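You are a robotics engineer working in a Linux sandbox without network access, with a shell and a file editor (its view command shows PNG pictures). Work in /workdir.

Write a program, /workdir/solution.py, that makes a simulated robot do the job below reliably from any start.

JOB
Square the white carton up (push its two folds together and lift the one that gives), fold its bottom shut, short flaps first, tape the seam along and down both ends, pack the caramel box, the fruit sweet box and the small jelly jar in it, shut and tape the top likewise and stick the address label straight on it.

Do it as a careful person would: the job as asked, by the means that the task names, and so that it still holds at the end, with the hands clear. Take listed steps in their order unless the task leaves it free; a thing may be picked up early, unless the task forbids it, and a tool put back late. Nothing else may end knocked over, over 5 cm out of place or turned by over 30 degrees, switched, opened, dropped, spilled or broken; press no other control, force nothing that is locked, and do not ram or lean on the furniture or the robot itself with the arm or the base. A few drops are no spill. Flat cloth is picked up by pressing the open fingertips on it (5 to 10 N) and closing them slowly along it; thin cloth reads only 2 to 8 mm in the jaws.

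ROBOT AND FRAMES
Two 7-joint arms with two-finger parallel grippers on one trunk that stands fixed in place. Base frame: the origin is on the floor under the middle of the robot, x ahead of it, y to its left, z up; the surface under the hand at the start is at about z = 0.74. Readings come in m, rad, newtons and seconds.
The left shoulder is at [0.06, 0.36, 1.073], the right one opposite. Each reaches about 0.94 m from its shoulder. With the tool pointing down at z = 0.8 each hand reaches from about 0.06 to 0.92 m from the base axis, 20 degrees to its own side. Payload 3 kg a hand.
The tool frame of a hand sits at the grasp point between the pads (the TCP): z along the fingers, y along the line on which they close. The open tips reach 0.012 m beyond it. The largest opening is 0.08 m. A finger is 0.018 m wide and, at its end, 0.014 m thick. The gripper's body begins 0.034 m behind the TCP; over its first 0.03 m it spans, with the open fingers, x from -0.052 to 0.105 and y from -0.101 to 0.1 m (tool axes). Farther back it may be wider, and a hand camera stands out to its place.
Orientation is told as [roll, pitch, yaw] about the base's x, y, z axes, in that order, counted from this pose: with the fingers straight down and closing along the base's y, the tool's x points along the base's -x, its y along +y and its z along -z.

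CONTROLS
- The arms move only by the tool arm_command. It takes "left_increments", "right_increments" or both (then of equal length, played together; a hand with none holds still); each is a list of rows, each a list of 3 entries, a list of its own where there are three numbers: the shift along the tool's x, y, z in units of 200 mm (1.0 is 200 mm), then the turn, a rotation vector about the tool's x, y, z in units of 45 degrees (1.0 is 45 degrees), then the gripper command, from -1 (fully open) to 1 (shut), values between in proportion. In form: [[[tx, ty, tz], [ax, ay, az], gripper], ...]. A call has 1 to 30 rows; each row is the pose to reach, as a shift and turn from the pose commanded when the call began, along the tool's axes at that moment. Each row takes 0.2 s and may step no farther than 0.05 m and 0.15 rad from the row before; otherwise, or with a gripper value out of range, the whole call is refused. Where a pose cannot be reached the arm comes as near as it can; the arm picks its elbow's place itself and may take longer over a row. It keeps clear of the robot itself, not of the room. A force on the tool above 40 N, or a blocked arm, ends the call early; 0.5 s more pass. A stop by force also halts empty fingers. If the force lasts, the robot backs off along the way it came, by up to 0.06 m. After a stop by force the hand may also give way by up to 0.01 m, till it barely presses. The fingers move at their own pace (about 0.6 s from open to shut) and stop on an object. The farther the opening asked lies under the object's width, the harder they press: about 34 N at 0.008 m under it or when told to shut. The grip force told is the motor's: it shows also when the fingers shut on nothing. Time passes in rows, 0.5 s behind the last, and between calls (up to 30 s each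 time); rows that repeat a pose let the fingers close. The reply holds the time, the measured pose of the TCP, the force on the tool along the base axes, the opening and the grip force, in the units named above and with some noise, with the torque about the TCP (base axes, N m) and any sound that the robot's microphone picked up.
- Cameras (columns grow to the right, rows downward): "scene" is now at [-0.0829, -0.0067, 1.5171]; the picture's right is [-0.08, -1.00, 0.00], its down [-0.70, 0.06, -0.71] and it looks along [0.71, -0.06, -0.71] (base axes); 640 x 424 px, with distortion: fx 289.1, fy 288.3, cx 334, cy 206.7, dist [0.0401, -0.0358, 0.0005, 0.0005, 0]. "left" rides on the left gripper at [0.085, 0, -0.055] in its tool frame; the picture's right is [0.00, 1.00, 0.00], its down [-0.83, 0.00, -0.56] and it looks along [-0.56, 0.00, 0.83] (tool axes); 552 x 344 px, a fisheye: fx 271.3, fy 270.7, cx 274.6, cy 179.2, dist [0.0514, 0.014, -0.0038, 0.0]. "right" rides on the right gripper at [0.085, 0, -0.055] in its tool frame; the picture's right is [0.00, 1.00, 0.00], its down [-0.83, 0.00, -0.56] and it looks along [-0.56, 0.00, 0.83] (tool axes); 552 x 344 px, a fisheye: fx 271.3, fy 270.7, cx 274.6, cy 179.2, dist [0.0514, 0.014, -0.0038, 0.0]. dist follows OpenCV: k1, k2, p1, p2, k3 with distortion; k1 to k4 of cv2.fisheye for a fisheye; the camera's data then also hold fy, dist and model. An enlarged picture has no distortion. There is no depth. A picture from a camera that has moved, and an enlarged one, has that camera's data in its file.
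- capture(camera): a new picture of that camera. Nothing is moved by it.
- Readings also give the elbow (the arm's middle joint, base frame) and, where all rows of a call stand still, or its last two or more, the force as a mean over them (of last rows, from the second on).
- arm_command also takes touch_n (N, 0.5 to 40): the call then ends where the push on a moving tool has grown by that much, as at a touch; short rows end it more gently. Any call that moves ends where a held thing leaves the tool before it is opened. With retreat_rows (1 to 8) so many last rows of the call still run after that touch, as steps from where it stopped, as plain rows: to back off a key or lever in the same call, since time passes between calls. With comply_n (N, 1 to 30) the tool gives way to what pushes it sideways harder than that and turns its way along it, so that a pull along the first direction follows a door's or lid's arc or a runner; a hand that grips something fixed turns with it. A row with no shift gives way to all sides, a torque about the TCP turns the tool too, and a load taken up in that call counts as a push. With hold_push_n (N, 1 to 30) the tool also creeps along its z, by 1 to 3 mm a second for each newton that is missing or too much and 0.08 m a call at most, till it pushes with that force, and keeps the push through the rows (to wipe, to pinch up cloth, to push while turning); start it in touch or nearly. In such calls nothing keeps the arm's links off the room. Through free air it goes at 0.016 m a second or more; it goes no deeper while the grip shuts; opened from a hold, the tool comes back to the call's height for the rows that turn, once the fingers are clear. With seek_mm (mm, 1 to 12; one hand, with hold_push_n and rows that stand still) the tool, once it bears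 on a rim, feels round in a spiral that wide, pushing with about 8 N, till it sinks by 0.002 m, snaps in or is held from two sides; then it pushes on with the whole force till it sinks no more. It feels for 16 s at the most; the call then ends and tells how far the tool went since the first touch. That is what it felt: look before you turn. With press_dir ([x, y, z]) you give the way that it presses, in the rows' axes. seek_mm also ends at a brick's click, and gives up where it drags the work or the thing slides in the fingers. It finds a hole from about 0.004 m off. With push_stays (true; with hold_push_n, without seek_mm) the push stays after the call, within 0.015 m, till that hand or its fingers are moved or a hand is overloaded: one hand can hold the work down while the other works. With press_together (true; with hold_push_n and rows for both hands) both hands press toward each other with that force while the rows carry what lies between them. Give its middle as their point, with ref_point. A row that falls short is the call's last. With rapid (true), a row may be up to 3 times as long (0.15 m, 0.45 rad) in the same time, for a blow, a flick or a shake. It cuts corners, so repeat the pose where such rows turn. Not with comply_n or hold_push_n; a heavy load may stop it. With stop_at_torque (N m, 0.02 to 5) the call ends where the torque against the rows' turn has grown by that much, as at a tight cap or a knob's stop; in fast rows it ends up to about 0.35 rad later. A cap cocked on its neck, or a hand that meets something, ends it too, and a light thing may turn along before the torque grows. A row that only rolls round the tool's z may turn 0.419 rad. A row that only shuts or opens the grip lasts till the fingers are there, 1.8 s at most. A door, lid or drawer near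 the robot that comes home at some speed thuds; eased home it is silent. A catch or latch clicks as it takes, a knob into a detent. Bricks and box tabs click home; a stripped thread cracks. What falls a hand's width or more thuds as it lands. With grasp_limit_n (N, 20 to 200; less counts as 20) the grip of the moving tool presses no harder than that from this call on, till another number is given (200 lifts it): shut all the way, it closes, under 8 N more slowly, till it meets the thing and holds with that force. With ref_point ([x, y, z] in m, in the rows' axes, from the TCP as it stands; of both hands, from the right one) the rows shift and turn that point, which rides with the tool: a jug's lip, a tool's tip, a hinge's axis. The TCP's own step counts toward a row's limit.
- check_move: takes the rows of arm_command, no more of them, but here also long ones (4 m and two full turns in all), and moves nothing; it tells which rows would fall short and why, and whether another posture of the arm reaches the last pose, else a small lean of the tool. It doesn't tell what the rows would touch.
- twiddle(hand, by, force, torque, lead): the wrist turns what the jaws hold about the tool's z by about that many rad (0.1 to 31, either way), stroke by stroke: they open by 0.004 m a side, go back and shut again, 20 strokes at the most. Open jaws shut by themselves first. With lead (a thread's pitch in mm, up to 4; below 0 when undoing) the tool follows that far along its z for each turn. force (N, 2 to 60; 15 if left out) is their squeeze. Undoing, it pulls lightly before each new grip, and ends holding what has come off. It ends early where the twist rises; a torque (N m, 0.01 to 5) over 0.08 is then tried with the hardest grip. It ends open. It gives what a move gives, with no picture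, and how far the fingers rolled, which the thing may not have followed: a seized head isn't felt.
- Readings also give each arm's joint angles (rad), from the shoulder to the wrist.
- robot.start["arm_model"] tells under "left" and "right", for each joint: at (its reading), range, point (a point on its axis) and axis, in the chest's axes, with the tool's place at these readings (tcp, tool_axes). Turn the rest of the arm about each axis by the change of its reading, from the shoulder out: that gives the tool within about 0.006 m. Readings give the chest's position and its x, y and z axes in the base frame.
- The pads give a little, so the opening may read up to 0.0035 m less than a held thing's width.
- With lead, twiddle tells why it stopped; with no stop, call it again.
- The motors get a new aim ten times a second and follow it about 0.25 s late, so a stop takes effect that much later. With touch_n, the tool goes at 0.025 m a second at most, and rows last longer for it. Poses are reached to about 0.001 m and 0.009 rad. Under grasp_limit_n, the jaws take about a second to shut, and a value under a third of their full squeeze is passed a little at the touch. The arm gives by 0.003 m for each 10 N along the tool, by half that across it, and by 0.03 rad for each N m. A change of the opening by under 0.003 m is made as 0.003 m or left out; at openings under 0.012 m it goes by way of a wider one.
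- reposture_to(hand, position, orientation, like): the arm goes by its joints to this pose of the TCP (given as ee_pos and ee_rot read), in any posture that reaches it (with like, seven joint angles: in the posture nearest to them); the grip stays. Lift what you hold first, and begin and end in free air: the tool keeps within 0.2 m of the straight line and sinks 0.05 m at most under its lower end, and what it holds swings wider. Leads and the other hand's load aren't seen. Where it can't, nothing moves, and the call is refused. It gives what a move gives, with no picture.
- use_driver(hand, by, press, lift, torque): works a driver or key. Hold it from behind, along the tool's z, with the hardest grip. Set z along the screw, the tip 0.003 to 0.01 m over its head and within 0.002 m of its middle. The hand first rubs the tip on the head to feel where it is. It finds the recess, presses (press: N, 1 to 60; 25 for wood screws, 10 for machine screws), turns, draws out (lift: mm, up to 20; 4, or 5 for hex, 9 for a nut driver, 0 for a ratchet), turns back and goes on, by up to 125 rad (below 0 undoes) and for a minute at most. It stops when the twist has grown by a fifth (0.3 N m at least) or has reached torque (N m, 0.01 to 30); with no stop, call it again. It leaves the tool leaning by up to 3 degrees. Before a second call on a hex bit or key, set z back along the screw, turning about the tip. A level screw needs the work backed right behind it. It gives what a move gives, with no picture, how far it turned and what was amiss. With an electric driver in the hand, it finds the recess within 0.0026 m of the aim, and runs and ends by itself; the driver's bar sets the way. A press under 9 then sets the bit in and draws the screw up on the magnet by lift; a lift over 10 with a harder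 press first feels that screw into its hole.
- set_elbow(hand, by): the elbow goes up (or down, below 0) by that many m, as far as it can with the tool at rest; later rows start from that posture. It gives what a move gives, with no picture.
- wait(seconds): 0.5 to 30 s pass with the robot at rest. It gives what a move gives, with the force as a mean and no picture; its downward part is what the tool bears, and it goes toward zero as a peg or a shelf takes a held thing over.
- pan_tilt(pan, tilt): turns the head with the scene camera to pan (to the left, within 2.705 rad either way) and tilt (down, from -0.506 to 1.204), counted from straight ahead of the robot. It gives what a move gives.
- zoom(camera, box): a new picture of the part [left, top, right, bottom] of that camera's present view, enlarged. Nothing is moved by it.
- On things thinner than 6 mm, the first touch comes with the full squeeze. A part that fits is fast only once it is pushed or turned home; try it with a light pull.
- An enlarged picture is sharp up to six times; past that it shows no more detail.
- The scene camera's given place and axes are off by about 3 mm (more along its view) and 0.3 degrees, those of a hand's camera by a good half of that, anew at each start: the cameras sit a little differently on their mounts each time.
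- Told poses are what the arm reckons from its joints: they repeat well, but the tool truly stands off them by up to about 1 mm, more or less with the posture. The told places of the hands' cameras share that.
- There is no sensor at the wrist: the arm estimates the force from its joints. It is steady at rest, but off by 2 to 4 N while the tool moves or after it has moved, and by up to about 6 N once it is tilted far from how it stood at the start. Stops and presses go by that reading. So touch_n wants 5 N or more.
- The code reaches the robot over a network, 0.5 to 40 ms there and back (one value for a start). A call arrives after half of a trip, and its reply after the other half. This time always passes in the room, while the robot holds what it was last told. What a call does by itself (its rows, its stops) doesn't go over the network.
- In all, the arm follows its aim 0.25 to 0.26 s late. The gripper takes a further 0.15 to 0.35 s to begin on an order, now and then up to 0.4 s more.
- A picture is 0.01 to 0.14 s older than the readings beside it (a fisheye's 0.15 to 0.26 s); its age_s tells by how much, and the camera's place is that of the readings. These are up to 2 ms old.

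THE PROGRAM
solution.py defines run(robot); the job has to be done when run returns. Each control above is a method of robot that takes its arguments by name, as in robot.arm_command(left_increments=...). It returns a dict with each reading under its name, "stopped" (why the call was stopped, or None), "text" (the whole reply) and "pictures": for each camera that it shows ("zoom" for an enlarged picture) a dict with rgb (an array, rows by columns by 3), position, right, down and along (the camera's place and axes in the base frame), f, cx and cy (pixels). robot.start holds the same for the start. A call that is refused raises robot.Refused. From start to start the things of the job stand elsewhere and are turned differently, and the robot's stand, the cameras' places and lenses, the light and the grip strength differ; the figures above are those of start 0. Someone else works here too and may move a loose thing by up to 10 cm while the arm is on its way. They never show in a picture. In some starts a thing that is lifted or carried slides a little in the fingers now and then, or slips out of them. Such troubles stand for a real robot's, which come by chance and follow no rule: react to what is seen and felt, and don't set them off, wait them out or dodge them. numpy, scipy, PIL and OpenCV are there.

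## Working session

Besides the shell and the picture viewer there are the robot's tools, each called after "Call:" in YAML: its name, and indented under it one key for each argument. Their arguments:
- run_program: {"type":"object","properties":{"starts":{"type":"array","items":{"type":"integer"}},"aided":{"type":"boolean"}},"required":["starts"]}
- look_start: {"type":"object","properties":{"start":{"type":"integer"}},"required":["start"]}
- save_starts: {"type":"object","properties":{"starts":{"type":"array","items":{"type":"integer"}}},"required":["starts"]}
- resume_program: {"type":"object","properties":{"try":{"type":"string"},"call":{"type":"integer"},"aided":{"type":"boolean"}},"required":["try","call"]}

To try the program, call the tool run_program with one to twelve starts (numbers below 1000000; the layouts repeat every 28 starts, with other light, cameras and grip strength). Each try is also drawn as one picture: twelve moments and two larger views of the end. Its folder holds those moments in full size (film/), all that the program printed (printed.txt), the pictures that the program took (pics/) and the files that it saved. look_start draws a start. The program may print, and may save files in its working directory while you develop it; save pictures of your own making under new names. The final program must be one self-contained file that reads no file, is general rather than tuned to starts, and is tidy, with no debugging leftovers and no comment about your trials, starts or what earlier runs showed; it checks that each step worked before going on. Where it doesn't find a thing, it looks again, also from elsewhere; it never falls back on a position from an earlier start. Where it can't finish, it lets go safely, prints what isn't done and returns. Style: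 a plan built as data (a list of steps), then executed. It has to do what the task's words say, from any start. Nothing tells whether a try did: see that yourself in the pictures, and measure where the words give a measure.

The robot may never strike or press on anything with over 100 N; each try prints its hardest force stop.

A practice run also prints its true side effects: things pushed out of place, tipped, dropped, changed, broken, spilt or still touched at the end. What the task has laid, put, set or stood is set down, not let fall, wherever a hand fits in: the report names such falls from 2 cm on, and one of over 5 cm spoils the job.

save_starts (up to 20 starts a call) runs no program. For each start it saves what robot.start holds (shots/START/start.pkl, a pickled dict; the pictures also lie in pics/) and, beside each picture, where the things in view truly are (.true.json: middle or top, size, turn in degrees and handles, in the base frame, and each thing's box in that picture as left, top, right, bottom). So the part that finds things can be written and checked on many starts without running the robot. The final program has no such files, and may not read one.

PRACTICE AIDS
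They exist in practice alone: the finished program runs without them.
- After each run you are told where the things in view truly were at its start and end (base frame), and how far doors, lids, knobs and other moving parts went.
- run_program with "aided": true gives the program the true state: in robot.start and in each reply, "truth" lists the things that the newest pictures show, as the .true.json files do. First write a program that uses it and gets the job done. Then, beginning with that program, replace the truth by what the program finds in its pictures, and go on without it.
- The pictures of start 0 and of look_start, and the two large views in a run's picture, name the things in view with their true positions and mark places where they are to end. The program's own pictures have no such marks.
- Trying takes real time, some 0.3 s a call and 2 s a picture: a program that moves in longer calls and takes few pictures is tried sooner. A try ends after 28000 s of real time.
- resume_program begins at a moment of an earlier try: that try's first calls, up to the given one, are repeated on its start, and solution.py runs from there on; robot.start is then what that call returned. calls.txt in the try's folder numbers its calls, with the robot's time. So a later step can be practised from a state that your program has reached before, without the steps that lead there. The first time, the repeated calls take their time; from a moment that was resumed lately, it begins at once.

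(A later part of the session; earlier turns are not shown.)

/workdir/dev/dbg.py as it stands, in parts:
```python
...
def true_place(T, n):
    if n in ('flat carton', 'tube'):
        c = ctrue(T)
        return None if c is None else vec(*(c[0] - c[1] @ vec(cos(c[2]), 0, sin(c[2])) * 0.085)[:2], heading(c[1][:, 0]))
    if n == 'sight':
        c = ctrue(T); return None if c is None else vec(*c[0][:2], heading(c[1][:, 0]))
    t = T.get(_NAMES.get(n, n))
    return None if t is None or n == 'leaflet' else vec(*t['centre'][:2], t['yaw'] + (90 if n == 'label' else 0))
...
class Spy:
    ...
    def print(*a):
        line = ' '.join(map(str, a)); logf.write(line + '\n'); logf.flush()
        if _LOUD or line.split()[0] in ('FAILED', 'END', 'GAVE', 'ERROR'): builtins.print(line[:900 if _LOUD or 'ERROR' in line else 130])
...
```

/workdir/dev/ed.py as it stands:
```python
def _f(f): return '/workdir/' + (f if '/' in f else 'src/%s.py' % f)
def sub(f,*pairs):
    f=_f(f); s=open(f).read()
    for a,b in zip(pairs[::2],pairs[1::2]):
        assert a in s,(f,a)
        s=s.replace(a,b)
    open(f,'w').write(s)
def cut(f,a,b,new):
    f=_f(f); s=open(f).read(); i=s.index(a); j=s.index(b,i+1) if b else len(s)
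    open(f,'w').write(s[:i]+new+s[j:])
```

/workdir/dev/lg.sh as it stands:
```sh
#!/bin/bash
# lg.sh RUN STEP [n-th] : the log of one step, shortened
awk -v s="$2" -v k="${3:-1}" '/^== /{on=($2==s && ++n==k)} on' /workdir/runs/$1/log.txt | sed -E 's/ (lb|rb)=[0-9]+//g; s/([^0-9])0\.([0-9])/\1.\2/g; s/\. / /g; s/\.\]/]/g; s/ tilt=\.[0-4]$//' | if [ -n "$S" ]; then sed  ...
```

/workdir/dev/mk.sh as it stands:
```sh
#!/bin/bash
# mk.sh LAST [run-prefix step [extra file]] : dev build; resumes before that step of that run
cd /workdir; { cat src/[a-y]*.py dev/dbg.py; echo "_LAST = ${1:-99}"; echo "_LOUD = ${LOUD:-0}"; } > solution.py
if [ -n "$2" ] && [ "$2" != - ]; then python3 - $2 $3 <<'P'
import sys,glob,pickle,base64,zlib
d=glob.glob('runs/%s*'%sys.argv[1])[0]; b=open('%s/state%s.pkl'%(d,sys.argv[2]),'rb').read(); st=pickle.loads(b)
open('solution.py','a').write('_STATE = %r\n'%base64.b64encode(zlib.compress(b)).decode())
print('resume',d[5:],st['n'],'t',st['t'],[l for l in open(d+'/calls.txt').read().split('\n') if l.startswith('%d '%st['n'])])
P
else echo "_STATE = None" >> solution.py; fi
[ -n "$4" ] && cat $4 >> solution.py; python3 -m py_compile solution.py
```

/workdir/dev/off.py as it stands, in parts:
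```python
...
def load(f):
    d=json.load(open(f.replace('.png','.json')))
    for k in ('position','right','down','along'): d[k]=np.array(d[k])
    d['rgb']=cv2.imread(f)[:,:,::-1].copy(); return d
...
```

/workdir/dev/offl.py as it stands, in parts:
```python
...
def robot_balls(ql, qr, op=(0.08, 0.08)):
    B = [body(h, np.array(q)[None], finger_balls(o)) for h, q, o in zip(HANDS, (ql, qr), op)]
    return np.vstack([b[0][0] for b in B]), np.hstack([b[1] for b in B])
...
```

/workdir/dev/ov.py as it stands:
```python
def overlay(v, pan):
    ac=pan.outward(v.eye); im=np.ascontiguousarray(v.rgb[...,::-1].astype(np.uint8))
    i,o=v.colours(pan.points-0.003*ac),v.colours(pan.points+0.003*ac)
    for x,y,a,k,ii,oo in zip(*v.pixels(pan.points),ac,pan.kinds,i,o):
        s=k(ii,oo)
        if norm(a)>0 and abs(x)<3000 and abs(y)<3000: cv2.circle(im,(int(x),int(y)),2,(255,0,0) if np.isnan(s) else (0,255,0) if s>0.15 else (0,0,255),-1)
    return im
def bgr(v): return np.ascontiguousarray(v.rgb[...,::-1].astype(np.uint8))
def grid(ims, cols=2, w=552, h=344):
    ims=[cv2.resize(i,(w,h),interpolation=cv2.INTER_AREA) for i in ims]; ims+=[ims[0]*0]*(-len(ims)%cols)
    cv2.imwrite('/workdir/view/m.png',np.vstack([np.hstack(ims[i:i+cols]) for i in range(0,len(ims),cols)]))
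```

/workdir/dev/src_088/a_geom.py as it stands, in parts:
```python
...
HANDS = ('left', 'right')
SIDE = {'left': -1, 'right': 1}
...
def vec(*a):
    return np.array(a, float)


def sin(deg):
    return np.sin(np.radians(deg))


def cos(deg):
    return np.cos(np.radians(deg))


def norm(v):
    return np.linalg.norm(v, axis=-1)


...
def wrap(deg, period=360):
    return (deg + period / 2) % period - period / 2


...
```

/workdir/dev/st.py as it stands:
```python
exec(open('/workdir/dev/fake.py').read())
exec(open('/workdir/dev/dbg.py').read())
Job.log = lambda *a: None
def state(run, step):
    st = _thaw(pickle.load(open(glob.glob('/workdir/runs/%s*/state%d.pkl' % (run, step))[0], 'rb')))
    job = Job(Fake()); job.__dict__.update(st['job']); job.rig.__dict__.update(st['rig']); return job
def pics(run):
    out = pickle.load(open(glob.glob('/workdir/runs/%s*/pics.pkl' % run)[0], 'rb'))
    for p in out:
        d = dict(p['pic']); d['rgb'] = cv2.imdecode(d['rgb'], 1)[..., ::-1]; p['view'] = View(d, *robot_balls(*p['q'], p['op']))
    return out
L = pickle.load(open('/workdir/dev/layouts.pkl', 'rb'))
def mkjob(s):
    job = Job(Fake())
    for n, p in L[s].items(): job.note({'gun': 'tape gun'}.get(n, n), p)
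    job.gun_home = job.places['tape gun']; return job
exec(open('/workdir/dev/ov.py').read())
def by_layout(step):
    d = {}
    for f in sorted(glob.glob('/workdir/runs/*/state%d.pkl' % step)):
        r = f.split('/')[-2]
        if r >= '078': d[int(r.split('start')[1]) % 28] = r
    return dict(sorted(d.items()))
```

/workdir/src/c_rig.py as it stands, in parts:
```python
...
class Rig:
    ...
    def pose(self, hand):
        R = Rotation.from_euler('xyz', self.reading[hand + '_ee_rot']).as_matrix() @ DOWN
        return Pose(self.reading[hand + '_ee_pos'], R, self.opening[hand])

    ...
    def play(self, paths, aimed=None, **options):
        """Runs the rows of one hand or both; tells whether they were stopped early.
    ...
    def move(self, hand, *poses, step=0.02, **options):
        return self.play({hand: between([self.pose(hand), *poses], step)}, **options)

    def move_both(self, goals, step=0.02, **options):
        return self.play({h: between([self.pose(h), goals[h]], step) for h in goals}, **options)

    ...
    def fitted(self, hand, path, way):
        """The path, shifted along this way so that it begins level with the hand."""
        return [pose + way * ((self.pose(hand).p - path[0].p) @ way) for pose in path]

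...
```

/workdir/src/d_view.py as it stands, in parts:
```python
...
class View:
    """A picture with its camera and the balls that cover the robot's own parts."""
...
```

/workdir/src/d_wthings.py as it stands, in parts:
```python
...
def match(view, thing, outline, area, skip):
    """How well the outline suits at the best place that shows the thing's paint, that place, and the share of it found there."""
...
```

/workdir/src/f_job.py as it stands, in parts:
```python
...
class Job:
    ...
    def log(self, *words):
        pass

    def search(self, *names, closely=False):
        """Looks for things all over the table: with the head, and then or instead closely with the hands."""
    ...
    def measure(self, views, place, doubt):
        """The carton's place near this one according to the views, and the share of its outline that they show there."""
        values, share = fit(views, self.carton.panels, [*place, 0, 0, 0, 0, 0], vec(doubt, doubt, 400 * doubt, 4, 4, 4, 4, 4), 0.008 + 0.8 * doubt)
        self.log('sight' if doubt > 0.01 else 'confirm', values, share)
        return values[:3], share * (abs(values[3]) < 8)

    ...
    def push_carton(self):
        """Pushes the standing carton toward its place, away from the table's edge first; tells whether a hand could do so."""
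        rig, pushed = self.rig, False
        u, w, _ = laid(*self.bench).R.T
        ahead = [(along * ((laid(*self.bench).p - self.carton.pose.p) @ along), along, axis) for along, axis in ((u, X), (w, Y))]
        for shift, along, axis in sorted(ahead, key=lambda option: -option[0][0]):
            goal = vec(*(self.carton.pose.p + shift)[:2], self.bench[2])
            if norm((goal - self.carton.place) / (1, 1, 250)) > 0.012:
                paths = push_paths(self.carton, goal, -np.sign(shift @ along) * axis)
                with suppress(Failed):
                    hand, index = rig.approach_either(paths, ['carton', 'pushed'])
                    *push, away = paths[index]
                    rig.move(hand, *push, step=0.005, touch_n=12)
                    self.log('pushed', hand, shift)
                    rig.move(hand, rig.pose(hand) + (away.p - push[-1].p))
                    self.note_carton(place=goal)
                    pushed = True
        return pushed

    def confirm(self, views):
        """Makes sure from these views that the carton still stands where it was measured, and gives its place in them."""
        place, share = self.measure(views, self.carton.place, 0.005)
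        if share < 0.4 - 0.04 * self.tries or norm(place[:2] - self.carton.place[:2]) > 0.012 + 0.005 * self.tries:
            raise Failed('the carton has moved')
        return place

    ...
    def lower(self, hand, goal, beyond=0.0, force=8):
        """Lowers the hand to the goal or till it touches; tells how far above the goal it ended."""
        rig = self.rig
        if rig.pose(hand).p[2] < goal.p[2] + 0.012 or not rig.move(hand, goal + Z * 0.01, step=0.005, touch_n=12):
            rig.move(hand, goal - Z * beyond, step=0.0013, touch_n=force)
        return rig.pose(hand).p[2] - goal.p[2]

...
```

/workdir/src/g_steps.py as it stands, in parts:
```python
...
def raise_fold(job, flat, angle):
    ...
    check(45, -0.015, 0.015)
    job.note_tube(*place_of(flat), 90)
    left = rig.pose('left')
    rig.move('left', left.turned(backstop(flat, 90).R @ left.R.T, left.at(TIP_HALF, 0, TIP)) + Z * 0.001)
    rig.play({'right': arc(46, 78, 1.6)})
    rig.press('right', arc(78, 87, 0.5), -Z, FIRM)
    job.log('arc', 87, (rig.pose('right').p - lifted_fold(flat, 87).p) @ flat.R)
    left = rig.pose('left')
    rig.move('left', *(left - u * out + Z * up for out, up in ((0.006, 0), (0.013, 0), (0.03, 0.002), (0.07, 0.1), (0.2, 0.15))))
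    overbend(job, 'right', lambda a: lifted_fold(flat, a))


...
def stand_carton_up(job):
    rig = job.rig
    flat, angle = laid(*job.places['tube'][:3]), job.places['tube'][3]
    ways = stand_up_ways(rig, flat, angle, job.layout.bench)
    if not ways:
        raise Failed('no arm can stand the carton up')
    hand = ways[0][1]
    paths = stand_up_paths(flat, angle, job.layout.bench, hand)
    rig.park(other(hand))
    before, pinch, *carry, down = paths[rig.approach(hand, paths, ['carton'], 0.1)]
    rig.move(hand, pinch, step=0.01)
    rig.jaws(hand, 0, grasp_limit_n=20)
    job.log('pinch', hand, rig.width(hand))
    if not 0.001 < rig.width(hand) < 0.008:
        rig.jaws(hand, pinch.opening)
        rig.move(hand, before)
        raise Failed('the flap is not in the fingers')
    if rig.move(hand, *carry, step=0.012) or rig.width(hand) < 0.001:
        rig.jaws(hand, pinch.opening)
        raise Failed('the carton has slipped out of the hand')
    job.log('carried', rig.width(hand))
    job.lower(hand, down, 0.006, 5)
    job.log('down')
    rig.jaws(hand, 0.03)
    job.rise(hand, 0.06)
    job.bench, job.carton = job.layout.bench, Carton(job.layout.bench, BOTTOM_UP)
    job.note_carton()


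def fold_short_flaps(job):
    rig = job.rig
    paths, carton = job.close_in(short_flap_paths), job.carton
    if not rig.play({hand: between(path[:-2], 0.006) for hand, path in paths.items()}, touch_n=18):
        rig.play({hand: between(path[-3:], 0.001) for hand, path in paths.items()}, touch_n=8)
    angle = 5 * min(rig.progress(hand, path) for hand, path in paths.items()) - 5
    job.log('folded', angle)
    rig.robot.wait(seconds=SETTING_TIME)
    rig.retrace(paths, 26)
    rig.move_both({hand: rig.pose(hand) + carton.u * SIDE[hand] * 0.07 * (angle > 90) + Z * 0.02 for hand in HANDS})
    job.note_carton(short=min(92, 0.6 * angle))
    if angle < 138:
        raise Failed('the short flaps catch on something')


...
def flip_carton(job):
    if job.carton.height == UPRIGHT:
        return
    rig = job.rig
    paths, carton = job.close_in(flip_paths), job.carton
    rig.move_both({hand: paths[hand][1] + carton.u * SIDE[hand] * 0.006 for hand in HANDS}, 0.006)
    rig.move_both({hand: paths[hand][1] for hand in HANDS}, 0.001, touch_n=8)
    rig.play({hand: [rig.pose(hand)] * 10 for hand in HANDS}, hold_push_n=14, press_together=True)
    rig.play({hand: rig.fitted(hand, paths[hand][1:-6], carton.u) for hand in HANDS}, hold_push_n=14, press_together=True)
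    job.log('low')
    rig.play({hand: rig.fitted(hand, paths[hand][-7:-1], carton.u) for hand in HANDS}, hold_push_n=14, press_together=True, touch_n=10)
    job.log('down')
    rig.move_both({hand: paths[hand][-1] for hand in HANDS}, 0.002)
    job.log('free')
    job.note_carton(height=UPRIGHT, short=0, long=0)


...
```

```bash
cd /workdir && grep -h "confirm" runs/089_start76/log.txt runs/089_start75/log.txt runs/089_start71/log.txt runs/088_start66/log.txt | sed -E 's/([^0-9])0\.([0-9])/\1.\2/g; s/\. / /g; s/\.\]/]/g; s/(ERR [^ ]+).*/\1/' ; cat src/d_view.py
```

```text
#126 confirm [.594 .056] [-55.3 -2.8 0 1.9 -.4 -1.2] .58 ERR 10,7/1.3
FAILED 8 #126 the carton has moved ['close_in', 'confirm']
#146 confirm [.594 .056] [-55.5 -2.9 0 1.8 -1.4 -1.5] .51 ERR 10,7/1.1
#168 confirm [.584 .051] [-57.8 -0 0 -0 -2.2 .2] .46 ERR 0,1/-1.2
#194 confirm [.583 .051] [-57 -.2 -0 .5 -1.3 -2 ] .61 ERR -1,2/-.3
#261 confirm [.594 .057] [-55.8 -1.9 .4 -1.2 6.4 1.7] .62 ERR 10,7/.7
FAILED 14 #261 the carton has moved ['close_in', 'confirm']
#287 confirm [.594 .057] [-55.6 -2.1 .4 -.6 .7 1.9] .58 ERR 10,7/1.0
#321 confirm [.586 .05 ] [-56.3 -.2 1.9 1.6 1.5 1.7] .77 ERR 2,-0/.8
#346 confirm [.588 .053] [-55.3 -.1 2.2 .6 1.3 1.8] .92 ERR 1,2/.6
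#380 confirm [.59 .051] [-55.9 -0 1.9 .7 2.7 2 ] .88 ERR 2,3/.4
#403 confirm [.6 .056] [-55 -1.6 -0 1.3 -.4 .7] .52 ERR 11,7/1.2
FAILED 19 #403 the carton has moved ['close_in', 'confirm']
#424 confirm [.599 .056] [-55.2 -1.4 0 .8 -1.5 .4] .55 ERR 11,8/1.1
#446 confirm [.586 .048] [-56.2 .4 -1.9 -1.4 1.5 -0 ] .64 ERR -2,-1/-.1
#476 confirm [.587 .048] [-56.6 .2 -0 .4 -.5 -2.2] .57 ERR -1,-1/-.5
#106 confirm [.621 .105] [-50.4 -3.8 1.9 -1.4 -1.7 -1.2] .66 ERR 5,-3/-2.0
#130 confirm [.617 .106] [-50.8 -1.2 -0 0 -1.2 1.2] .39 ERR -1,-1/-2.2
FAILED 9 #130 the carton has moved ['close_in', 'confirm']
#148 confirm [.623 .104] [-49.3 -2.9 0 -.6 -2.8 -7.3] .62 ERR 5,-2/-.8
#173 confirm [.626 .102] [-49.4 -2.3 -0 -.6 -1.8 -4.6] .58 ERR 6,-3/-1.2
#198 confirm [.621 .102] [-50.6 -1 -0 -0 -.2 .5] .43 ERR -1,-1/-2.5
#237 confirm [.625 .099] [-47.6 -3.8 0 1 -7.1 -1.6] .74 ERR 3,-5/.4
#303 confirm [.63 .1 ] [-46.2 -3.2 0 -.2 -6.9 -5.5] .63 ERR 8,-4/1.7
#336 confirm [.629 .105] [-47.1 .6 .3 3 4 2 ] .82 ERR 0,-2/1.5
#361 confirm [.629 .107] [-48.6 1.7 2.2 1.8 2.3 1.4] .93 ERR 0,-1/-.0
#387 confirm [.633 .104] [-49.7 2.1 2.3 1.5 2.9 2.4] .84 ERR -0,-1/-.7
#411 confirm [.634 .105] [-51.1 2 .7 -2.3 -1.8 -1 ] .64 ERR 1,1/-2.1
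#432 confirm [.631 .104] [-50.8 .8 -0 -.3 -.8 1 ] .57 ERR -1,-0/-2.0
#460 confirm [.635 .1 ] [-48.8 -1.4 -0 .5 -3.1 -2.6] .67 ERR 2,-5/.1
#170 confirm [.67 .047] [-55 -4.1 0 1.5 -3.2 -.6] .59 ERR 8,3/1.5
#192 confirm [.661 .041] [-58.6 1.3 0 -0 -4.7 0 ] .54 ERR -1,-3/-1.8
#232 confirm [.663 .043] [-56.7 -1.5 -0 .5 -1.7 -3.5] .65 ERR 1,-1/.0
#301 confirm [.669 .047] [-55.1 -2.1 -.4 -.8 -1.9 -1.6] .59 ERR 8,3/1.1
#335 confirm [.663 .049] [-57.2 .5 2.6 1 1 1.8] .75 ERR -0,3/-.2
#360 confirm [.664 .049] [-56.8 .4 1.7 .8 1.2 2.9] .86 ERR 1,2/.2
#387 confirm [.663 .047] [-56.7 .2 2.5 .7 2.1 2.2] .90 ERR -1,1/.4
#408 confirm [.675 .048] [-56.3 -1.1 0 1.2 .3 .5] .54 ERR 11,2/.8
FAILED 19 #408 the carton has moved ['close_in', 'confirm']
#430 confirm [.666 .053] [-59.1 1.9 -0 -4.7 -1.3 -3.4] .51 ERR 2,7/-2.0
#452 confirm [.663 .043] [-58.5 1.6 0 -.2 -1 -1.6] .61 ERR -1,-2/-1.5
#480 confirm [.665 .042] [-57 -.3 0 -1 -2.9 -2.9] .70 ERR 2,-2/.8
#118 confirm [.596 .087] [-57.1 -5.9 0 0 -1.4 2 ] .59 ERR -10,3/-.1
#140 confirm [.608 .083] [-51.5 .2 -0 -0 -2.4 1.4] .46 ERR -0,0/5.4
#178 confirm [.601 .088] [-57.8 -2 0 -.8 -.6 -3.4] .69 ERR -4,7/-.0
#242 confirm [.602 .077] [-57.1 -.8 .4 .3 6.1 1.9] .40 ERR -5,-3/.0
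FAILED 14 #242 the carton has moved ['close_in', 'confirm']
#283 confirm [.597 .085] [-55.8 -4.7 -0 .1 -2 1.8] .54 ERR -11,4/1.3
#320 confirm [.606 .085] [-59 1.1 2.5 1.8 1.2 5.6] .81 ERR 0,1/.0
#346 confirm [.608 .085] [-58.3 .7 2.1 2.1 2.2 6.7] .77 ERR 1,0/.6
#370 confirm [.608 .086] [-58.9 1.2 2.4 1.7 2.7 2.5] .86 ERR 1,1/.1
#392 confirm [.599 .087] [-57.4 -2.7 1.4 2.5 -.2 -.9] .65 ERR -8,2/1.5
#412 confirm [.605 .086] [-58.4 -.4 0 0 -1.8 6.9] .57 ERR -3,1/.5
#440 confirm [.605 .088] [-59.2 -1.5 0 1.1 1.1 -1.7] .63 ERR -3,5/.0
# ---------------------------------------------------------------- pictures

class View:
    """A picture with its camera and the balls that cover the robot's own parts."""

    def __init__(self, picture, middles, radii):
        self.data = picture
        self.eye = np.array(picture['position'])
        self.R = np.array([picture['right'], picture['down'], picture['along']])
        self.rgb = np.asarray(picture['rgb'], np.float32)
        outside = norm(middles - self.eye) > radii + 0.01
        self.middles, self.radii = middles[outside] - self.eye, radii[outside]

    def pixels(self, points):
        local = (points - self.eye) @ self.R.T
        x, y = np.moveaxis(local[..., :2] / np.maximum(local[..., 2:], 1e-3), -1, 0)
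        r2 = x * x + y * y + 1e-12
        k = self.data.get('dist')
        if self.data.get('model') == 'fisheye':
            t = np.arctan(np.sqrt(r2))
            x, y = np.array([x, y]) * t * np.polyval([*k[::-1], 1], t * t) / np.sqrt(r2)
        elif k is not None:
            scale = np.polyval([k[4], k[1], k[0], 1], np.minimum(r2, 2.2))
            x, y = (x * scale + 2 * k[2] * x * y + k[3] * (r2 + 2 * x * x),
                    y * scale + 2 * k[3] * x * y + k[2] * (r2 + 2 * y * y))
        return self.data['cx'] + self.data['f'] * x, self.data['cy'] + self.data.get('fy', self.data['f']) * y

    def hidden(self, points):
        rays = (points - self.eye).astype(np.float32)
        far = norm(rays)
        hit = np.zeros(far.shape, bool)
        for middle, radius in zip(self.middles.astype(np.float32), self.radii):
            depth = rays @ middle / far
            hit |= (depth > np.sqrt(middle @ middle - radius ** 2)) & (depth < far)
        return hit

    def colours(self, points):
        """The colour in which each point shows; not a number outside the picture or behind the robot."""
        x, y = self.pixels(points)
        rgb = np.stack([ndimage.map_coordinates(self.rgb[..., i], [y, x], order=1, cval=np.nan) for i in range(3)], -1)
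        rgb[self.hidden(points)] = np.nan
        return rgb


def plane(box, size):
    """A grid of points over the top of a box."""
    a, b = (np.arange(-h, h + size / 2, size) for h in box.half[:2])
    return box.at(0, 0, box.half[2]) + a[:, None, None] * box.R[:, 0] + b[:, None] * box.R[:, 1]


def ramp(value, low, high):
    return np.clip((value - low) / (high - low), 0, 1)


def tint(rgb, a, b):
    """How much stronger one channel is than another."""
    return np.log((rgb[..., a] + 6) / (rgb[..., b] + 6))


def green(rgb):
    return 1.0 * (tint(rgb, 1, 0) > 0.05)


def ochre(rgb):
    return (tint(rgb, 1, 2) - tint(rgb, 0, 1) > 0.2) * (tint(rgb, 0, 1) > 0.05) - green(rgb)


def yellower(inside, outside):
    return tint(outside, 1, 2) - tint(outside, 0, 1) - tint(inside, 1, 2) + tint(inside, 0, 1)


def greener(inside, outside):
    return tint(outside, 1, 0) - tint(inside, 1, 0)


# How well the colours inside and outside of an edge suit each kind of edge, from 0 to 1.

def any_edge(inside, outside):
    return ramp(norm(np.log((inside + 10) / (outside + 10))), 0.08, 0.45)


def white_edge(inside, outside):
    return ramp(np.log((inside[..., 2] + 10) / (outside[..., 2] + 10)), 0.05, 0.35) * ramp(tint(inside, 0, 2), 0.5, 0.3)


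def glare_edge(inside, outside):
    return ramp(np.log((inside.mean(-1) + 10) / (outside.mean(-1) + 10)), 0.03, 0.18) * ramp(inside.mean(-1), 190, 220)


def yellow_rim(inside, outside):
    return white_edge(inside, outside) * ramp(greener(inside, outside), 0.05, 0.01) * ramp(yellower(inside, outside), 0.03, 0.2)


def yellow_glare(inside, outside):
    return glare_edge(inside, outside) * ramp(greener(inside, outside), 0.05, 0.01)


def green_rim(inside, outside):
    return white_edge(inside, outside) * ramp(greener(inside, outside), -0.02, 0.08)


def green_glare(inside, outside):
    return glare_edge(inside, outside) * np.maximum(ramp(yellower(inside, outside), 0.25, 0.1), ramp(greener(inside, outside), 0, 0.08))


def dark_rim(inside, outside):
    return ramp(np.log((inside[..., 0] + 10) / (outside[..., 0] + 10)), 0.2, 0.7) * ramp(tint(outside, 0, 2), 0.25, 0.05)


def red_edge(inside, outside):
    return ramp(tint(inside, 0, 1) - tint(outside, 0, 1), 0.05, 0.3) * ramp(tint(inside, 0, 1), 0.55, 0.8)


def gold_edge(inside, outside):
    gold = ramp(tint(inside, 1, 2) - tint(inside, 0, 1), 0.0, 0.2) * ramp(tint(inside, 0, 1), 0.5, 0.38)
    return any_edge(inside, outside) * np.maximum(gold, ramp(inside[..., 0], 205, 230))


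def grey_edge(inside, outside):
    return any_edge(inside, outside) * ramp(tint(inside, 0, 2), 0.35, 0.2)


def wood_edge(inside, outside):
    return any_edge(inside, outside) * ramp(tint(inside, 0, 2), 0.1, 0.25)


class Outline:
    """Points on the edges of a thing, each with its way along the edge, its way outward and its kind of edge."""

    def __init__(self, *parts):
        self.points, self.along, self.out, self.kinds = (np.concatenate(column) for column in zip(*parts))

    def moved(self, pose):
        return Outline((self.points @ pose.R.T + pose.p, self.along @ pose.R.T, self.out @ pose.R.T, self.kinds))

    def outward(self, eye):
        """For each point, the way across the edge and out of the thing as it is seen from the eye."""
        across = unit(np.cross(self.along, self.points - eye))
        return across * np.sign((across * self.out).sum(1, keepdims=True))


class Panels:
    """The outline of white panels, each given by a corner and two sides."""

    def __init__(self, panels):
        self.panels = np.array(panels)
        corner, a, b = self.panels.transpose(1, 0, 2)
        starts, sides = np.vstack([corner, corner + b, corner, corner + a]), np.vstack([a, a, b, b])
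        self.points = (starts[:, None] + np.linspace(0.1, 0.9, 8)[:, None] * sides[:, None]).reshape(-1, 3)
        self.along = np.repeat(sides, 8, 0)
        self.kinds = [white_edge] * len(self.points)

    def covers(self, eye, points):
        corner, a, b = self.panels.transpose(1, 0, 2)
        depth, s, t = np.linalg.inv(np.stack([corner - eye, a, b], 2)).transpose(1, 0, 2) @ (points - eye).T
        return ((s > 0) & (s < depth) & (t > 0) & (t < depth)).any(0)[:, None]

    def outward(self, eye):
        """As for an outline, but nought where a panel lies on both sides of the edge."""
        across = unit(np.cross(self.along, self.points - eye))
        return across * (1.0 * self.covers(eye, self.points - 0.003 * across) - self.covers(eye, self.points + 0.003 * across))


def edges(corners, kind, spacing=0.008, closed=True):
    """Part of an outline: level edges that run anticlockwise."""
    corners = np.array(corners, float)
    points, along = [], []
    for a, b in zip(corners, np.roll(corners, -1, 0)[:None if closed else -1]):
        count = max(1, round(norm(b - a) / spacing))
        points += [a + (b - a) * (i + 0.5) / count for i in range(count)]
        along += [unit(b - a)] * count
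    return points, along, np.cross(along, Z), [kind] * len(points)


def oblong(a, b, z, x=0.0, y=0.0):
    return [(x + a, y - b, z), (x + a, y + b, z), (x - a, y + b, z), (x - a, y - b, z)]


def circle(radius, z, x=0.0, y=0.0):
    return [(x + radius * cos(a), y + radius * sin(a), z) for a in range(0, 360, 15)]


def spot(view, outline, area, yaws, cell=0.003, skip=()):
    """The best place (x, y, yaw) for an outline within an area, and how well it suits there."""
    margin = int(norm(outline.points[:, :2]).max() / cell) + 2
    level = TABLE + outline.points[:, 2].mean()
    grid = plane(Box((*area.c[:2], level), area.R, (*(area.half[:2] + margin * cell), 0)), cell)
    rgb = view.colours(grid)
    for box, level in product(skip, (0, 0.95)):
        height = box.c[2] + level * box.half[2]
        rgb[distance([box], view.eye + (grid - view.eye) * (height - view.eye[2]) / (grid[..., 2:] - view.eye[2])) < 0] = np.nan
    shifted = [cv2.warpAffine(rgb, np.float32([[1, 0, 1.2 * sin(a)], [0, 1, 1.2 * cos(a)]]), rgb.shape[1::-1])
               for a in range(0, 360, 30)]
    suits = {kind: [cv2.blur(cv2.dilate(np.nan_to_num(kind(shifted[k], shifted[k - 6])), np.ones((2, 2))), (2, 2), anchor=(0, 0))
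                    for k in range(12)] for kind in set(outline.kinds)}
    rows, columns = np.array(grid.shape[:2]) - 2 * margin
    best = (-1, None)
    for yaw in yaws:
        R = area.R.T @ turn(Z, yaw)
        total = np.zeros((rows, columns), np.float32)
        for point, out, kind in zip(outline.points @ R.T, outline.out @ R.T, outline.kinds):
            i, j = np.round(point[:2] / cell).astype(int) + margin
            total += suits[kind][round(heading(out) / 30)][i:i + rows, j:j + columns]
        i, j = np.unravel_index(total.argmax(), total.shape)
        if total[i, j] > best[0]:
            best = total[i, j], vec(*grid[i + margin, j + margin, :2], yaw)
    return best[1], best[0] / len(outline.points)


def hunt(view, model, guess):
    """The place (x, y, yaw) near the guess at which a model of panels suits best."""
    shifts = vec(*product(steps(-0.15, 0.15, 0.012), steps(-0.15, 0.15, 0.012), [0]))
    best = (-1, None)
    for yaw in guess[2] + steps(-48, 48, 6):
        panels = model(*guess[:2], yaw, *guess[3:])
        across = 0.008 * panels.outward(view.eye)
        rim = norm(across) > 0
        inside, outside = (view.colours(shifts[:, None] + (panels.points + side * across)[rim]) for side in (-1, 1))
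        scores = np.nan_to_num(white_edge(inside, outside), nan=0.3).mean(1)
        if scores.max() > best[0]:
            best = scores.max(), vec(*(guess[:2] + shifts[scores.argmax(), :2]), yaw)
    return best[1]


def fit(views, model, guess, doubt, reach=0.008):
    """The numbers that lay the model's outline on the edges in the views, and the share of it that is found."""
    values = guess = np.array(guess, float)
    for span in (reach, reach / 2, 0.003):
        outline, marks, seen = model(*values), [], 0
        for view in views:
            across = outline.outward(view.eye)
            pixel = np.median(norm(outline.points - view.eye)) / view.data['f']
            offsets = np.arange(-span - pixel, span + 1.01 * pixel, pixel / 4)
            rgb = view.colours(outline.points[:, None] + offsets[:, None] * across[:, None])
            inside, outside, offsets = rgb[:, :-8], rgb[:, 8:], offsets[4:-4]
            strength = norm(inside - outside)
            shown = np.isfinite(strength).all(1) & (norm(across) > 0)
            suits = np.array([kind(i, o) for kind, i, o in zip(outline.kinds, inside, outside)])
            strength = np.nan_to_num(strength * (ndimage.maximum_filter1d(np.nan_to_num(suits), 7) > 0.15))
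            pick = (strength * np.exp(-0.5 * (offsets / span) ** 2)).argmax(1)
            good = shown & (strength.max(1) > 8)
            marks.append((good, (outline.points + offsets[pick, None] * across)[good], across[good]))
            seen += shown.sum()

        def misses(values):
            points = model(*values).points
            return np.hstack([((points[good] - mark) * across).sum(1) / 0.0008 for good, mark, across in marks])

        values = least_squares(lambda v: np.hstack([misses(v), (v - guess) / doubt]), values, loss='cauchy', x_scale=doubt).x
    return values, (np.abs(misses(values)) < 2.5).sum() / max(seen, 0.4 * len(outline.points))
```

```bash
cd /workdir && export OMP_NUM_THREADS=1 && grep -h "MOVED" runs/08[4-9]*/log.txt runs/07[89]*/log.txt | grep -v "tape gun" | python3 -c "
import sys,re,numpy as np
out={}
for l in sys.stdin:
    a=re.findall(r'\[([^\]]*)\]',l); p,q=[np.array(re.split('[ ,]+',x.strip()),float) for x in a[:2]]
    n=re.search(r'#\d+ ([a-z ]+) \[',l).group(1); out.setdefault(n,[]).append(round(100*np.linalg.norm((p-q)[:2])))
print(out)"
cat > /tmp/a.py <<'E'
exec(open('/workdir/dev/st.py').read())
import sys, re
rng = np.random.default_rng(1)
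cases = []
for r in sorted(glob.glob('runs/08[89]_start*'))[int(sys.argv[1])::2]:
    P = pics(r[5:] + '/'[:0]) if False else None
    P = pickle.load(open(r + '/pics.pkl', 'rb'))
    step = None
    for l in open(r + '/log.txt'):
        if l.startswith('== '): step = int(l.split()[1])
        m = re.match(r'#(\d+) confirm', l)
        if m and step in (8, 9, 11, 14, 19, 20, 22):
            n = int(m.group(1)); ps = [p for p in P if n - (2 if step in (11, 22) else 3) < p['n'] <= n]
            cases.append((r[5:], step, n, ps, true_place(ps[-1]['T'], 'sight')))
pickle.dump(cases, open('/tmp/conf%s.pkl' % sys.argv[1], 'wb')); print(len(cases))
E
python3 /tmp/a.py 0; python3 /tmp/a.py 1
```

```text
{'small jelly jar': [5, 3, 8, 10, 4, 6, 9, 6, 4, 24, 7, 2, 7, 6], 'white carton': [8, 4, 8, 7, 3, 7, 7, 8, 10, 4, 6, 5, 10, 4, 6, 10, 3, 6, 4, 6, 9, 7, 10, 7, 23, 7, 3, 7, 5, 7, 10, 5, 7, 10, 5], 'caramel box': [3, 7, 6, 30, 0, 5, 3, 6, 2, 24, 6, 6, 4, 8, 4, 7], 'fruit sweet box': [2, 5]}
84
88
```

```bash
cd /workdir && export OMP_NUM_THREADS=1 && cat > /tmp/b.py <<'E'
exec(open('/workdir/dev/st.py').read())
import sys
rng = np.random.default_rng(1); res = []
for r, step, n, ps, true in pickle.load(open('/tmp/conf%s.pkl' % sys.argv[1], 'rb')):
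    views = []
    for p in ps:
        d = dict(p['pic']); d['rgb'] = cv2.imdecode(d['rgb'], 1)[..., ::-1]; views.append(View(d, *robot_balls(*p['q'], p['op'])))
    job = state(r + '/.', step) if False else state(r, step)
    true[2] = job.carton.place[2] + wrap(true[2] - job.carton.place[2], 180)
    for dist in (0, 0.025, 0.03, 0.04, 0.06, 0.09):
        a = rng.uniform(0, 360); guess = true + vec(dist * cos(a), dist * sin(a), 0) + rng.normal(0, 1, 3) * (0.0015, 0.0015, 0.5)
        place, share = job.measure(views, guess, 0.005)
        res.append((r, step, dist, norm((place - guess)[:2]), share))
pickle.dump(res, open('/tmp/res%s.pkl' % sys.argv[1], 'wb'))
E
(timeout 550 python3 /tmp/b.py 0 & timeout 550 python3 /tmp/b.py 1; wait); cat > /tmp/c.py <<'E'
import pickle, numpy as np
R = pickle.load(open('/tmp/res0.pkl','rb')) + pickle.load(open('/tmp/res1.pkl','rb'))
for sh, d in ((0.4, 0.012), (0.36, 0.017), (0.4, 0.016), (0.35, 0.015), (0.45, 0.016)):
    print(sh, d, ['%.3f: %d%%' % (dist, 100 * np.mean([x[4] < sh or x[3] > d for x in R if x[2] == dist])) for dist in (0, 0.025, 0.03, 0.04, 0.06, 0.09)])
for step in (8, 9, 11, 14, 19, 20, 22):
    print(step, 'still', np.percentile([x[4] for x in R if x[1] == step and x[2] == 0], (0, 10, 50)).round(2), np.percentile([x[3] for x in R if x[1] == step and x[2] == 0], (50, 90, 100)).round(3), 'moved', np.percentile([x[4] for x in R if x[1] == step and x[2] > 0], (50, 90, 100)).round(2), 'missed', np.mean([x[4] >= 0.4 and x[3] <= 0.012 for x in R if x[1] == step and x[2] > 0]).round(2))
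E
python3 /tmp/c.py
```

```text
0.4 0.012 ['0.000: 4%', '0.025: 93%', '0.030: 92%', '0.040: 97%', '0.060: 98%', '0.090: 99%']
0.36 0.017 ['0.000: 0%', '0.025: 75%', '0.030: 79%', '0.040: 88%', '0.060: 98%', '0.090: 99%']
0.4 0.016 ['0.000: 0%', '0.025: 84%', '0.030: 86%', '0.040: 94%', '0.060: 98%', '0.090: 99%']
0.35 0.015 ['0.000: 0%', '0.025: 84%', '0.030: 80%', '0.040: 89%', '0.060: 97%', '0.090: 99%']
0.45 0.016 ['0.000: 1%', '0.025: 90%', '0.030: 92%', '0.040: 97%', '0.060: 100%', '0.090: 100%']
8 still [0.5  0.55 0.65] [0.005 0.01  0.013] moved [0.21 0.55 0.79] missed 0.01
9 still [0.42 0.47 0.58] [0.003 0.006 0.007] moved [0.25 0.42 0.7 ] missed 0.0
11 still [0.55 0.61 0.71] [0.004 0.009 0.01 ] moved [0.29 0.52 0.8 ] missed 0.08
14 still [0.41 0.54 0.62] [0.006 0.01  0.015] moved [0.25 0.62 0.7 ] missed 0.02
19 still [0.51 0.53 0.63] [0.006 0.013 0.016] moved [0.2  0.5  0.76] missed 0.02
20 still [0.47 0.52 0.64] [0.002 0.004 0.005] moved [0.26 0.6  0.73] missed 0.03
22 still [0.52 0.58 0.66] [0.004 0.006 0.01 ] moved [0.28 0.63 0.82] missed 0.09
```

```bash
cd /workdir && sed -i 's/if share < 0.4 - 0.04 \* self.tries or norm(place\[:2\] - self.carton.place\[:2\]) > 0.012 + 0.005 \* self.tries:/if share < 0.43 - 0.05 * self.tries or norm(place[:2] - self.carton.place[:2]) > 0.015 + 0.003 * self.tries:/' src/f_job.py && W=230 dev/lg.sh 089_start76 14 2; W=230 dev/lg.sh 089_start76 15; sed -n 286,297p runs/089_start76/calls.txt; W=230 dev/lg.sh 089_start82 2 | head -20;  W=250 dev/lg.sh 089_start82 5; grep -h "STOP" runs/08[7-9]*/log.txt | grep -v "held thing" | cut -c1-200
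```

```text
== 14 turn the carton upright #270 t=583 real 833
#276 sight [.582 .051] [-56.8 -1 1.1 .9 4.3 8.1] .71 ERR -2,2/-.2 th=89.7 c=[.584 .05 .879] yaw=-56.6
#276 sight [.582 .051] [-56.8 -1.2 1.1 .4 4 7.7] .71 ERR -2,2/-.2 th=89.7 c=[.584 .05 .879] yaw=-56.6
#287 confirm [.594 .057] [-55.6 -2.1 .4 -.6 .7 1.9] .58 ERR 10,7/1.0 th=89.7 c=[.584 .05 .879] yaw=-56.6
  STOP #292 stopped in row 25 (right hand): the force on the tool passed its limit at 40 N (the readings are from after the stop); the commanded pose is now the measured on
#292 low F [1 1 2] [1 0 1] th=89.7 c=[.584 .051 .795] yaw=-57.2
#293 down F [-0 1 1] [1 0 1] th=89.7 c=[.584 .051 .795] yaw=-57.0
#294 free F [3 1 1] [-1 1 2] th=89.7 c=[.584 .051 .795] yaw=-57.0
== 15 check that it stands upright #294 t=630 real 890
#304 sight [.58 .05] [-57.8 1.5 4.9 1.1 3.2 -1.2] .68 ERR -3,-0/-.8 th=89.7 c=[.584 .051 .795] yaw=-57.0
#304 sight [.581 .05 ] [-57.6 1.6 4.6 .8 2.6 -.6] .72 ERR -2,-0/-.6 th=89.7 c=[.584 .051 .795] yaw=-57.0
286 606.5 s capture
287 606.6 s capture
288 608.1 s arm_command
289 610.0 s arm_command
290 612.5 s arm_command
291 619.1 s arm_command
292 624.5 s arm_command
293 625.4 s arm_command
294 630.1 s arm_command
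295 631.8 s reposture_to
296 633.4 s reposture_to
297 635.1 s reposture_to
== 2 set the goods aside #7 t=6 real 256
#7 spots caramel box 12 [array([ .4549, .6982, 12.0866])] F [ 1 -0 -0] [-0 -2 1]
  find caramel box [ .518  .415 16.631] .99 1.00 ERR -1,0/-.4
  !MOVED #12 caramel box [.519 .415 .757] [.529, .36, .757] -164.0 0
  STOP #15 stopped in row 2 (left hand): the force on the tool passed its limit at 40 N (the readings are from after the stop); the commanded pose is now the measured one
  find caramel box [ .529  .349 15.523] .99 1.00 ERR -2,-1/.5
  find caramel box [ .531  .347 15.319] 1.00 1.00 ERR -0,-3/.3
#23 grasp .0512 F [ 0 -1 1] [-0 -2 -1] th=2.0 c=[.71 .098 .747] yaw=-77.6
== 5 open the carton #104 t=200 real 449
  find flat carton [  .665   .204 -76.629] .00 .59 ERR 1,-2/.7
#116 arc 2 [-.0081 .0005 -.0005] F [-3 14 -0] [ 3 -16 0] th=2.0 c=[.679 .141 .747] yaw=-76.9
#117 arc 4 [-.0092 .0006 -0 ] F [-3 16 -0] [ 4 -18 0] th=4.0 c=[.679 .142 .749] yaw=-76.8
#118 arc 7 [-.0096 -.0001 .0011] F [-4 16 0] [ 4 -18 -0] th=7.3 c=[.679 .143 .754] yaw=-76.7
#119 arc 18 [-.0094 .0008 .0007] F [-3 16 -0] [ 3 -18 4] th=18.2 c=[.678 .146 .77 ] yaw=-76.6
#120 arc 45 [-.0071 -.0003 .0023] F [-2 11 -0] [ 3 -10 4] th=46.2 c=[.674 .163 .805] yaw=-76.7
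#123 arc 87 [.0003 .0013 .0016] F [-2 11 -2] [ 2 -8 14] th=91.7 c=[.663 .207 .832] yaw=-76.8 tilt=1.4
  STOP #124 stopped in row 3 (left hand): the force on the tool passed its limit at 40 N (the readings are from after the stop); the commanded pose is now the measured one
#124 alone F [-0 1 -2] [-1 -3 2] th=89.4 c=[.662 .208 .829] yaw=-76.7
#125 ahead F [-0 2 -3] [-1 -3 0] th=104.5 c=[.662 .211 .829] yaw=-76.7
#127 bent 125.6757 .0023 F [ 0 1 -2] [ 0 -2 3] th=132.3 c=[.667 .198 .811] yaw=-76.4 tilt=1.8
#128 bent 126.8649 .0019 F [ 0 2 -1] [-0 -2 2] th=133.5 c=[.667 .198 .81 ] yaw=-76.3 tilt=1.5
#129 bent 128.0541 .0026 F [-0 3 -1] [-1 -3 3] th=134.2 c=[.667 .198 .81 ] yaw=-76.4 tilt=1.7
#130 bent 128.0541 .0012 F [-0 2 -1] [-0 -3 3] th=135.0 c=[.667 .198 .809] yaw=-76.5 tilt=1.7
#133 eased F [ 0 1 -0] [-1 -2 2] th=85.5 c=[.681 .129 .829] yaw=-76.6
  STOP #292 stopped in row 25 (right hand): the force on the tool passed its limit at 40 N (the readings are from after the stop); the commanded pose is now the measured on
  STOP #15 stopped in row 2 (left hand): the force on the tool passed its limit at 40 N (the readings are from after the stop); the commanded pose is now the measured one
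  STOP #124 stopped in row 3 (left hand): the force on the tool passed its limit at 40 N (the readings are from after the stop); the commanded pose is now the measured one
```

```bash
cd /workdir && python3 - <<'P'
exec(open('/workdir/dev/ed.py').read())
sub('g_steps',"((0.006, 0), (0.013, 0), (0.03, 0.002), (0.07, 0.1), (0.2, 0.15))","((0.006, 0), (0.013, 0.002), (0.02, 0.004), (0.032, 0.008), (0.07, 0.1), (0.2, 0.15))",
"""    rig.move_both({hand: rig.pose(hand) + carton.u * SIDE[hand] * 0.07 * (angle > 90) + Z * 0.02 for hand in HANDS})
""","""    with suppress(Failed):
        rig.move_both({hand: rig.pose(hand) + carton.u * SIDE[hand] * 0.07 * (angle > 90) + Z * 0.02 for hand in HANDS})
""")
cut('g_steps',"    rig.play({hand: rig.fitted(hand, paths[hand][1:-6]","    job.log('down')\n    rig.move_both({hand: paths[hand][-1]","""    for first, last, options in ((1, -16, {}), (-17, -6, {'touch_n': 18}), (-7, -1, {'touch_n': 10})):
        job.log('flip', first)
        if rig.play({hand: rig.fitted(hand, paths[hand][first:last], carton.u) for hand in HANDS}, hold_push_n=14, press_together=True, **options):
            break
""")
sub('f_job',"""        if rig.pose(hand).p[2] < goal.p[2] + 0.012 or not rig.move(hand, goal + Z * 0.01, step=0.005, touch_n=12):""",
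"""        if rig.pose(hand).p[2] < goal.p[2] + 0.024 or not rig.move(hand, goal + Z * 0.02, step=0.005, touch_n=12):""")
P
grep -n "lower(" src/*.py | cut -c1-170; for f in runs/07[4-9]*/log.txt runs/08*/log.txt; do awk -v f=$f '/^== /{s=$2} /STOP.*held thing/{print f, s, p} /SLIP/{p=$3" "$4" "$NF}' $f; done | sed 's/runs.//; s/.log.txt//'
```

```text
src/d_view.py:68:def yellower(inside, outside):
src/d_view.py:91:    return white_edge(inside, outside) * ramp(greener(inside, outside), 0.05, 0.01) * ramp(yellower(inside, outside), 0.03, 0.2)
src/d_view.py:103:    return glare_edge(inside, outside) * np.maximum(ramp(yellower(inside, outside), 0.25, 0.1), ramp(greener(inside, outside), 0, 0.08))
src/f_job.py:172:    def lower(self, hand, goal, beyond=0.0, force=8):
src/f_job.py:188:        self.lower(hand, start, 0.012, 6)
src/f_job.py:207:        if self.lower(hand, grip) < 0.004:
src/f_job.py:275:        self.lower(hand, near - Z * 0.012, 0.001)
src/g_steps.py:259:    job.lower('left', backstop(flat, angle), 0.004, 6)
src/g_steps.py:342:    job.lower(hand, on_tube(flat, angle, turns[index]), 0.002, 5)
src/g_steps.py:388:    job.lower(hand, down, 0.006, 5)
src/g_steps.py:462:        job.lower('right', down, 0.002)
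src/g_steps.py:682:    high = job.lower('left', path[-1], 0.002)
src/g_steps.py:736:        job.lower('left', touch, 0.004)
078_start34 11 red tape 127
078_start42 2 
078_start45 2 
087_start40 3 
087_start55 2 
087_start59 16 
088_start55 16 caramel box 0
088_start63 2 
088_start63 2 
088_start63 2 caramel box 0
088_start66 2 
088_start68 2 
088_start68 16 caramel box 0
089_start71 2 
089_start77 3 
089_start77 22 red tape 179
089_start78 17 caramel box 16
089_start79 2 
089_start79 2 
089_start79 23 red tape 0
089_start81 17 red tape 0
089_start81 17 fruit sweet 0
```

```bash
cd /workdir && for f in runs/078*/log.txt runs/08[7-9]*/log.txt; do awk -v f=$f '/^== /{s=$2} /grasp/{g=$1; from=lastf} /find /{lastf=$0; if (w) {print f, s, g, n, from, "->", $0; w=0}} /STOP.*held thing/{n=$2; w=1}' $f; done | sed -E 's/runs.//; s/.log.txt//; s/ +/ /g; s/\] [0-9.]+ [0-9.]+ (ERR [^ ]+)?/]/g; s/find //g; s/([^0-9])0\.([0-9])/\1.\2/g'
```

```text
078_start34 11 #180 -> tape gun [ .873 -.229 -67.469]
078_start42 2 #17 -> caramel box [ .549 .226 161.174]
078_start45 2 #31 -> caramel box [ .717 .273 154. ]
087_start40 3 #81 #82 tape gun [ .749 -.004 12.789] -> tape gun [ .743 -.041 13.351]
087_start55 2 #110 #112 caramel box [ .681 .341 34.876] -> caramel box [.664 .587 3.681]
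087_start59 16 #308 #309 caramel box [.383 .704 8.941] -> caramel box [ .38 .703 14.207]
088_start55 16 #307 #314 caramel box [ .648 .652 177.707] -> caramel box [ .747 .28 15.378]
088_start63 2 #30 #31 caramel box [.64 .298 9.442] -> caramel box [.646 .301 6.742]
088_start63 2 #40 #42 caramel box [.646 .301 6.742] -> caramel box [.597 .58 8.708]
088_start63 2 #61 #62 fruit sweet box [ .761 .397 90.895] -> fruit sweet box [ .762 .396 90.955]
088_start66 2 #30 #32 caramel box [.64 .309 9.2 ] -> caramel box [ .607 .575 175.645]
088_start68 2 #40 #42 caramel box [ .476 .515 17.929] -> caramel box [ .477 .649 16.538]
088_start68 16 #337 #338 caramel box [ .476 .645 16.14 ] -> caramel box [ .478 .644 16.097]
089_start71 2 #46 #48 fruit sweet box [ .751 .064 16.668] -> fruit sweet box [ .786 .298 28.748]
089_start77 3 #78 #80 tape gun [ .719 -.041 8.762] -> tape gun [ .726 -.086 10.502]
089_start77 22 #486 #491 tape gun [ .908 -.253 8.241] -> tape gun [ .985 -.223 -106.253]
089_start78 17 #333 #334 fruit sweet box [ .619 .467 171.167] -> fruit sweet box [ .618 .467 171.837]
089_start79 2 #32 #33 caramel box [ .641 .351 142.809] -> caramel box [ .64 .35 142.555]
089_start79 2 #55 #56 fruit sweet box [ .561 .469 99.3 ] -> fruit sweet box [ .561 .467 99.351]
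089_start79 28 #412 #455 tape gun [ .802 -.157 3.158] -> label [ .742 -.358 -9.743]
089_start81 17 #320 #321 fruit sweet box [.578 .623 3.145] -> fruit sweet box [.577 .621 3.406]
089_start81 17 #329 #336 fruit sweet box [.577 .621 3.406] -> fruit sweet box [ .618 .352 93.339]
```

```bash
cd /workdir && export OMP_NUM_THREADS=1 && cat dev/dry.sh && (timeout 560 dev/dry.sh 0 19 2>&1 | tail -20 | cut -c1-200)
```

```text
#!/bin/bash
cd /workdir; export OMP_NUM_THREADS=1; echo "$@" | tr ' ' '\n' | xargs -P2 -n1 python3 dev/dry.py 2>&1 | grep -v '^    ' | tail -40 | sort -un | cut -c1-260
0 C F 12 2.0 12 1.6 #426 138rad 68deg 39s
19 (choose wh 42s) J C F 22 2.0 22 1.5 #446 147rad 84deg 67s
```

```bash
cd /workdir && dev/mk.sh 99
```

```text
(no output)
```

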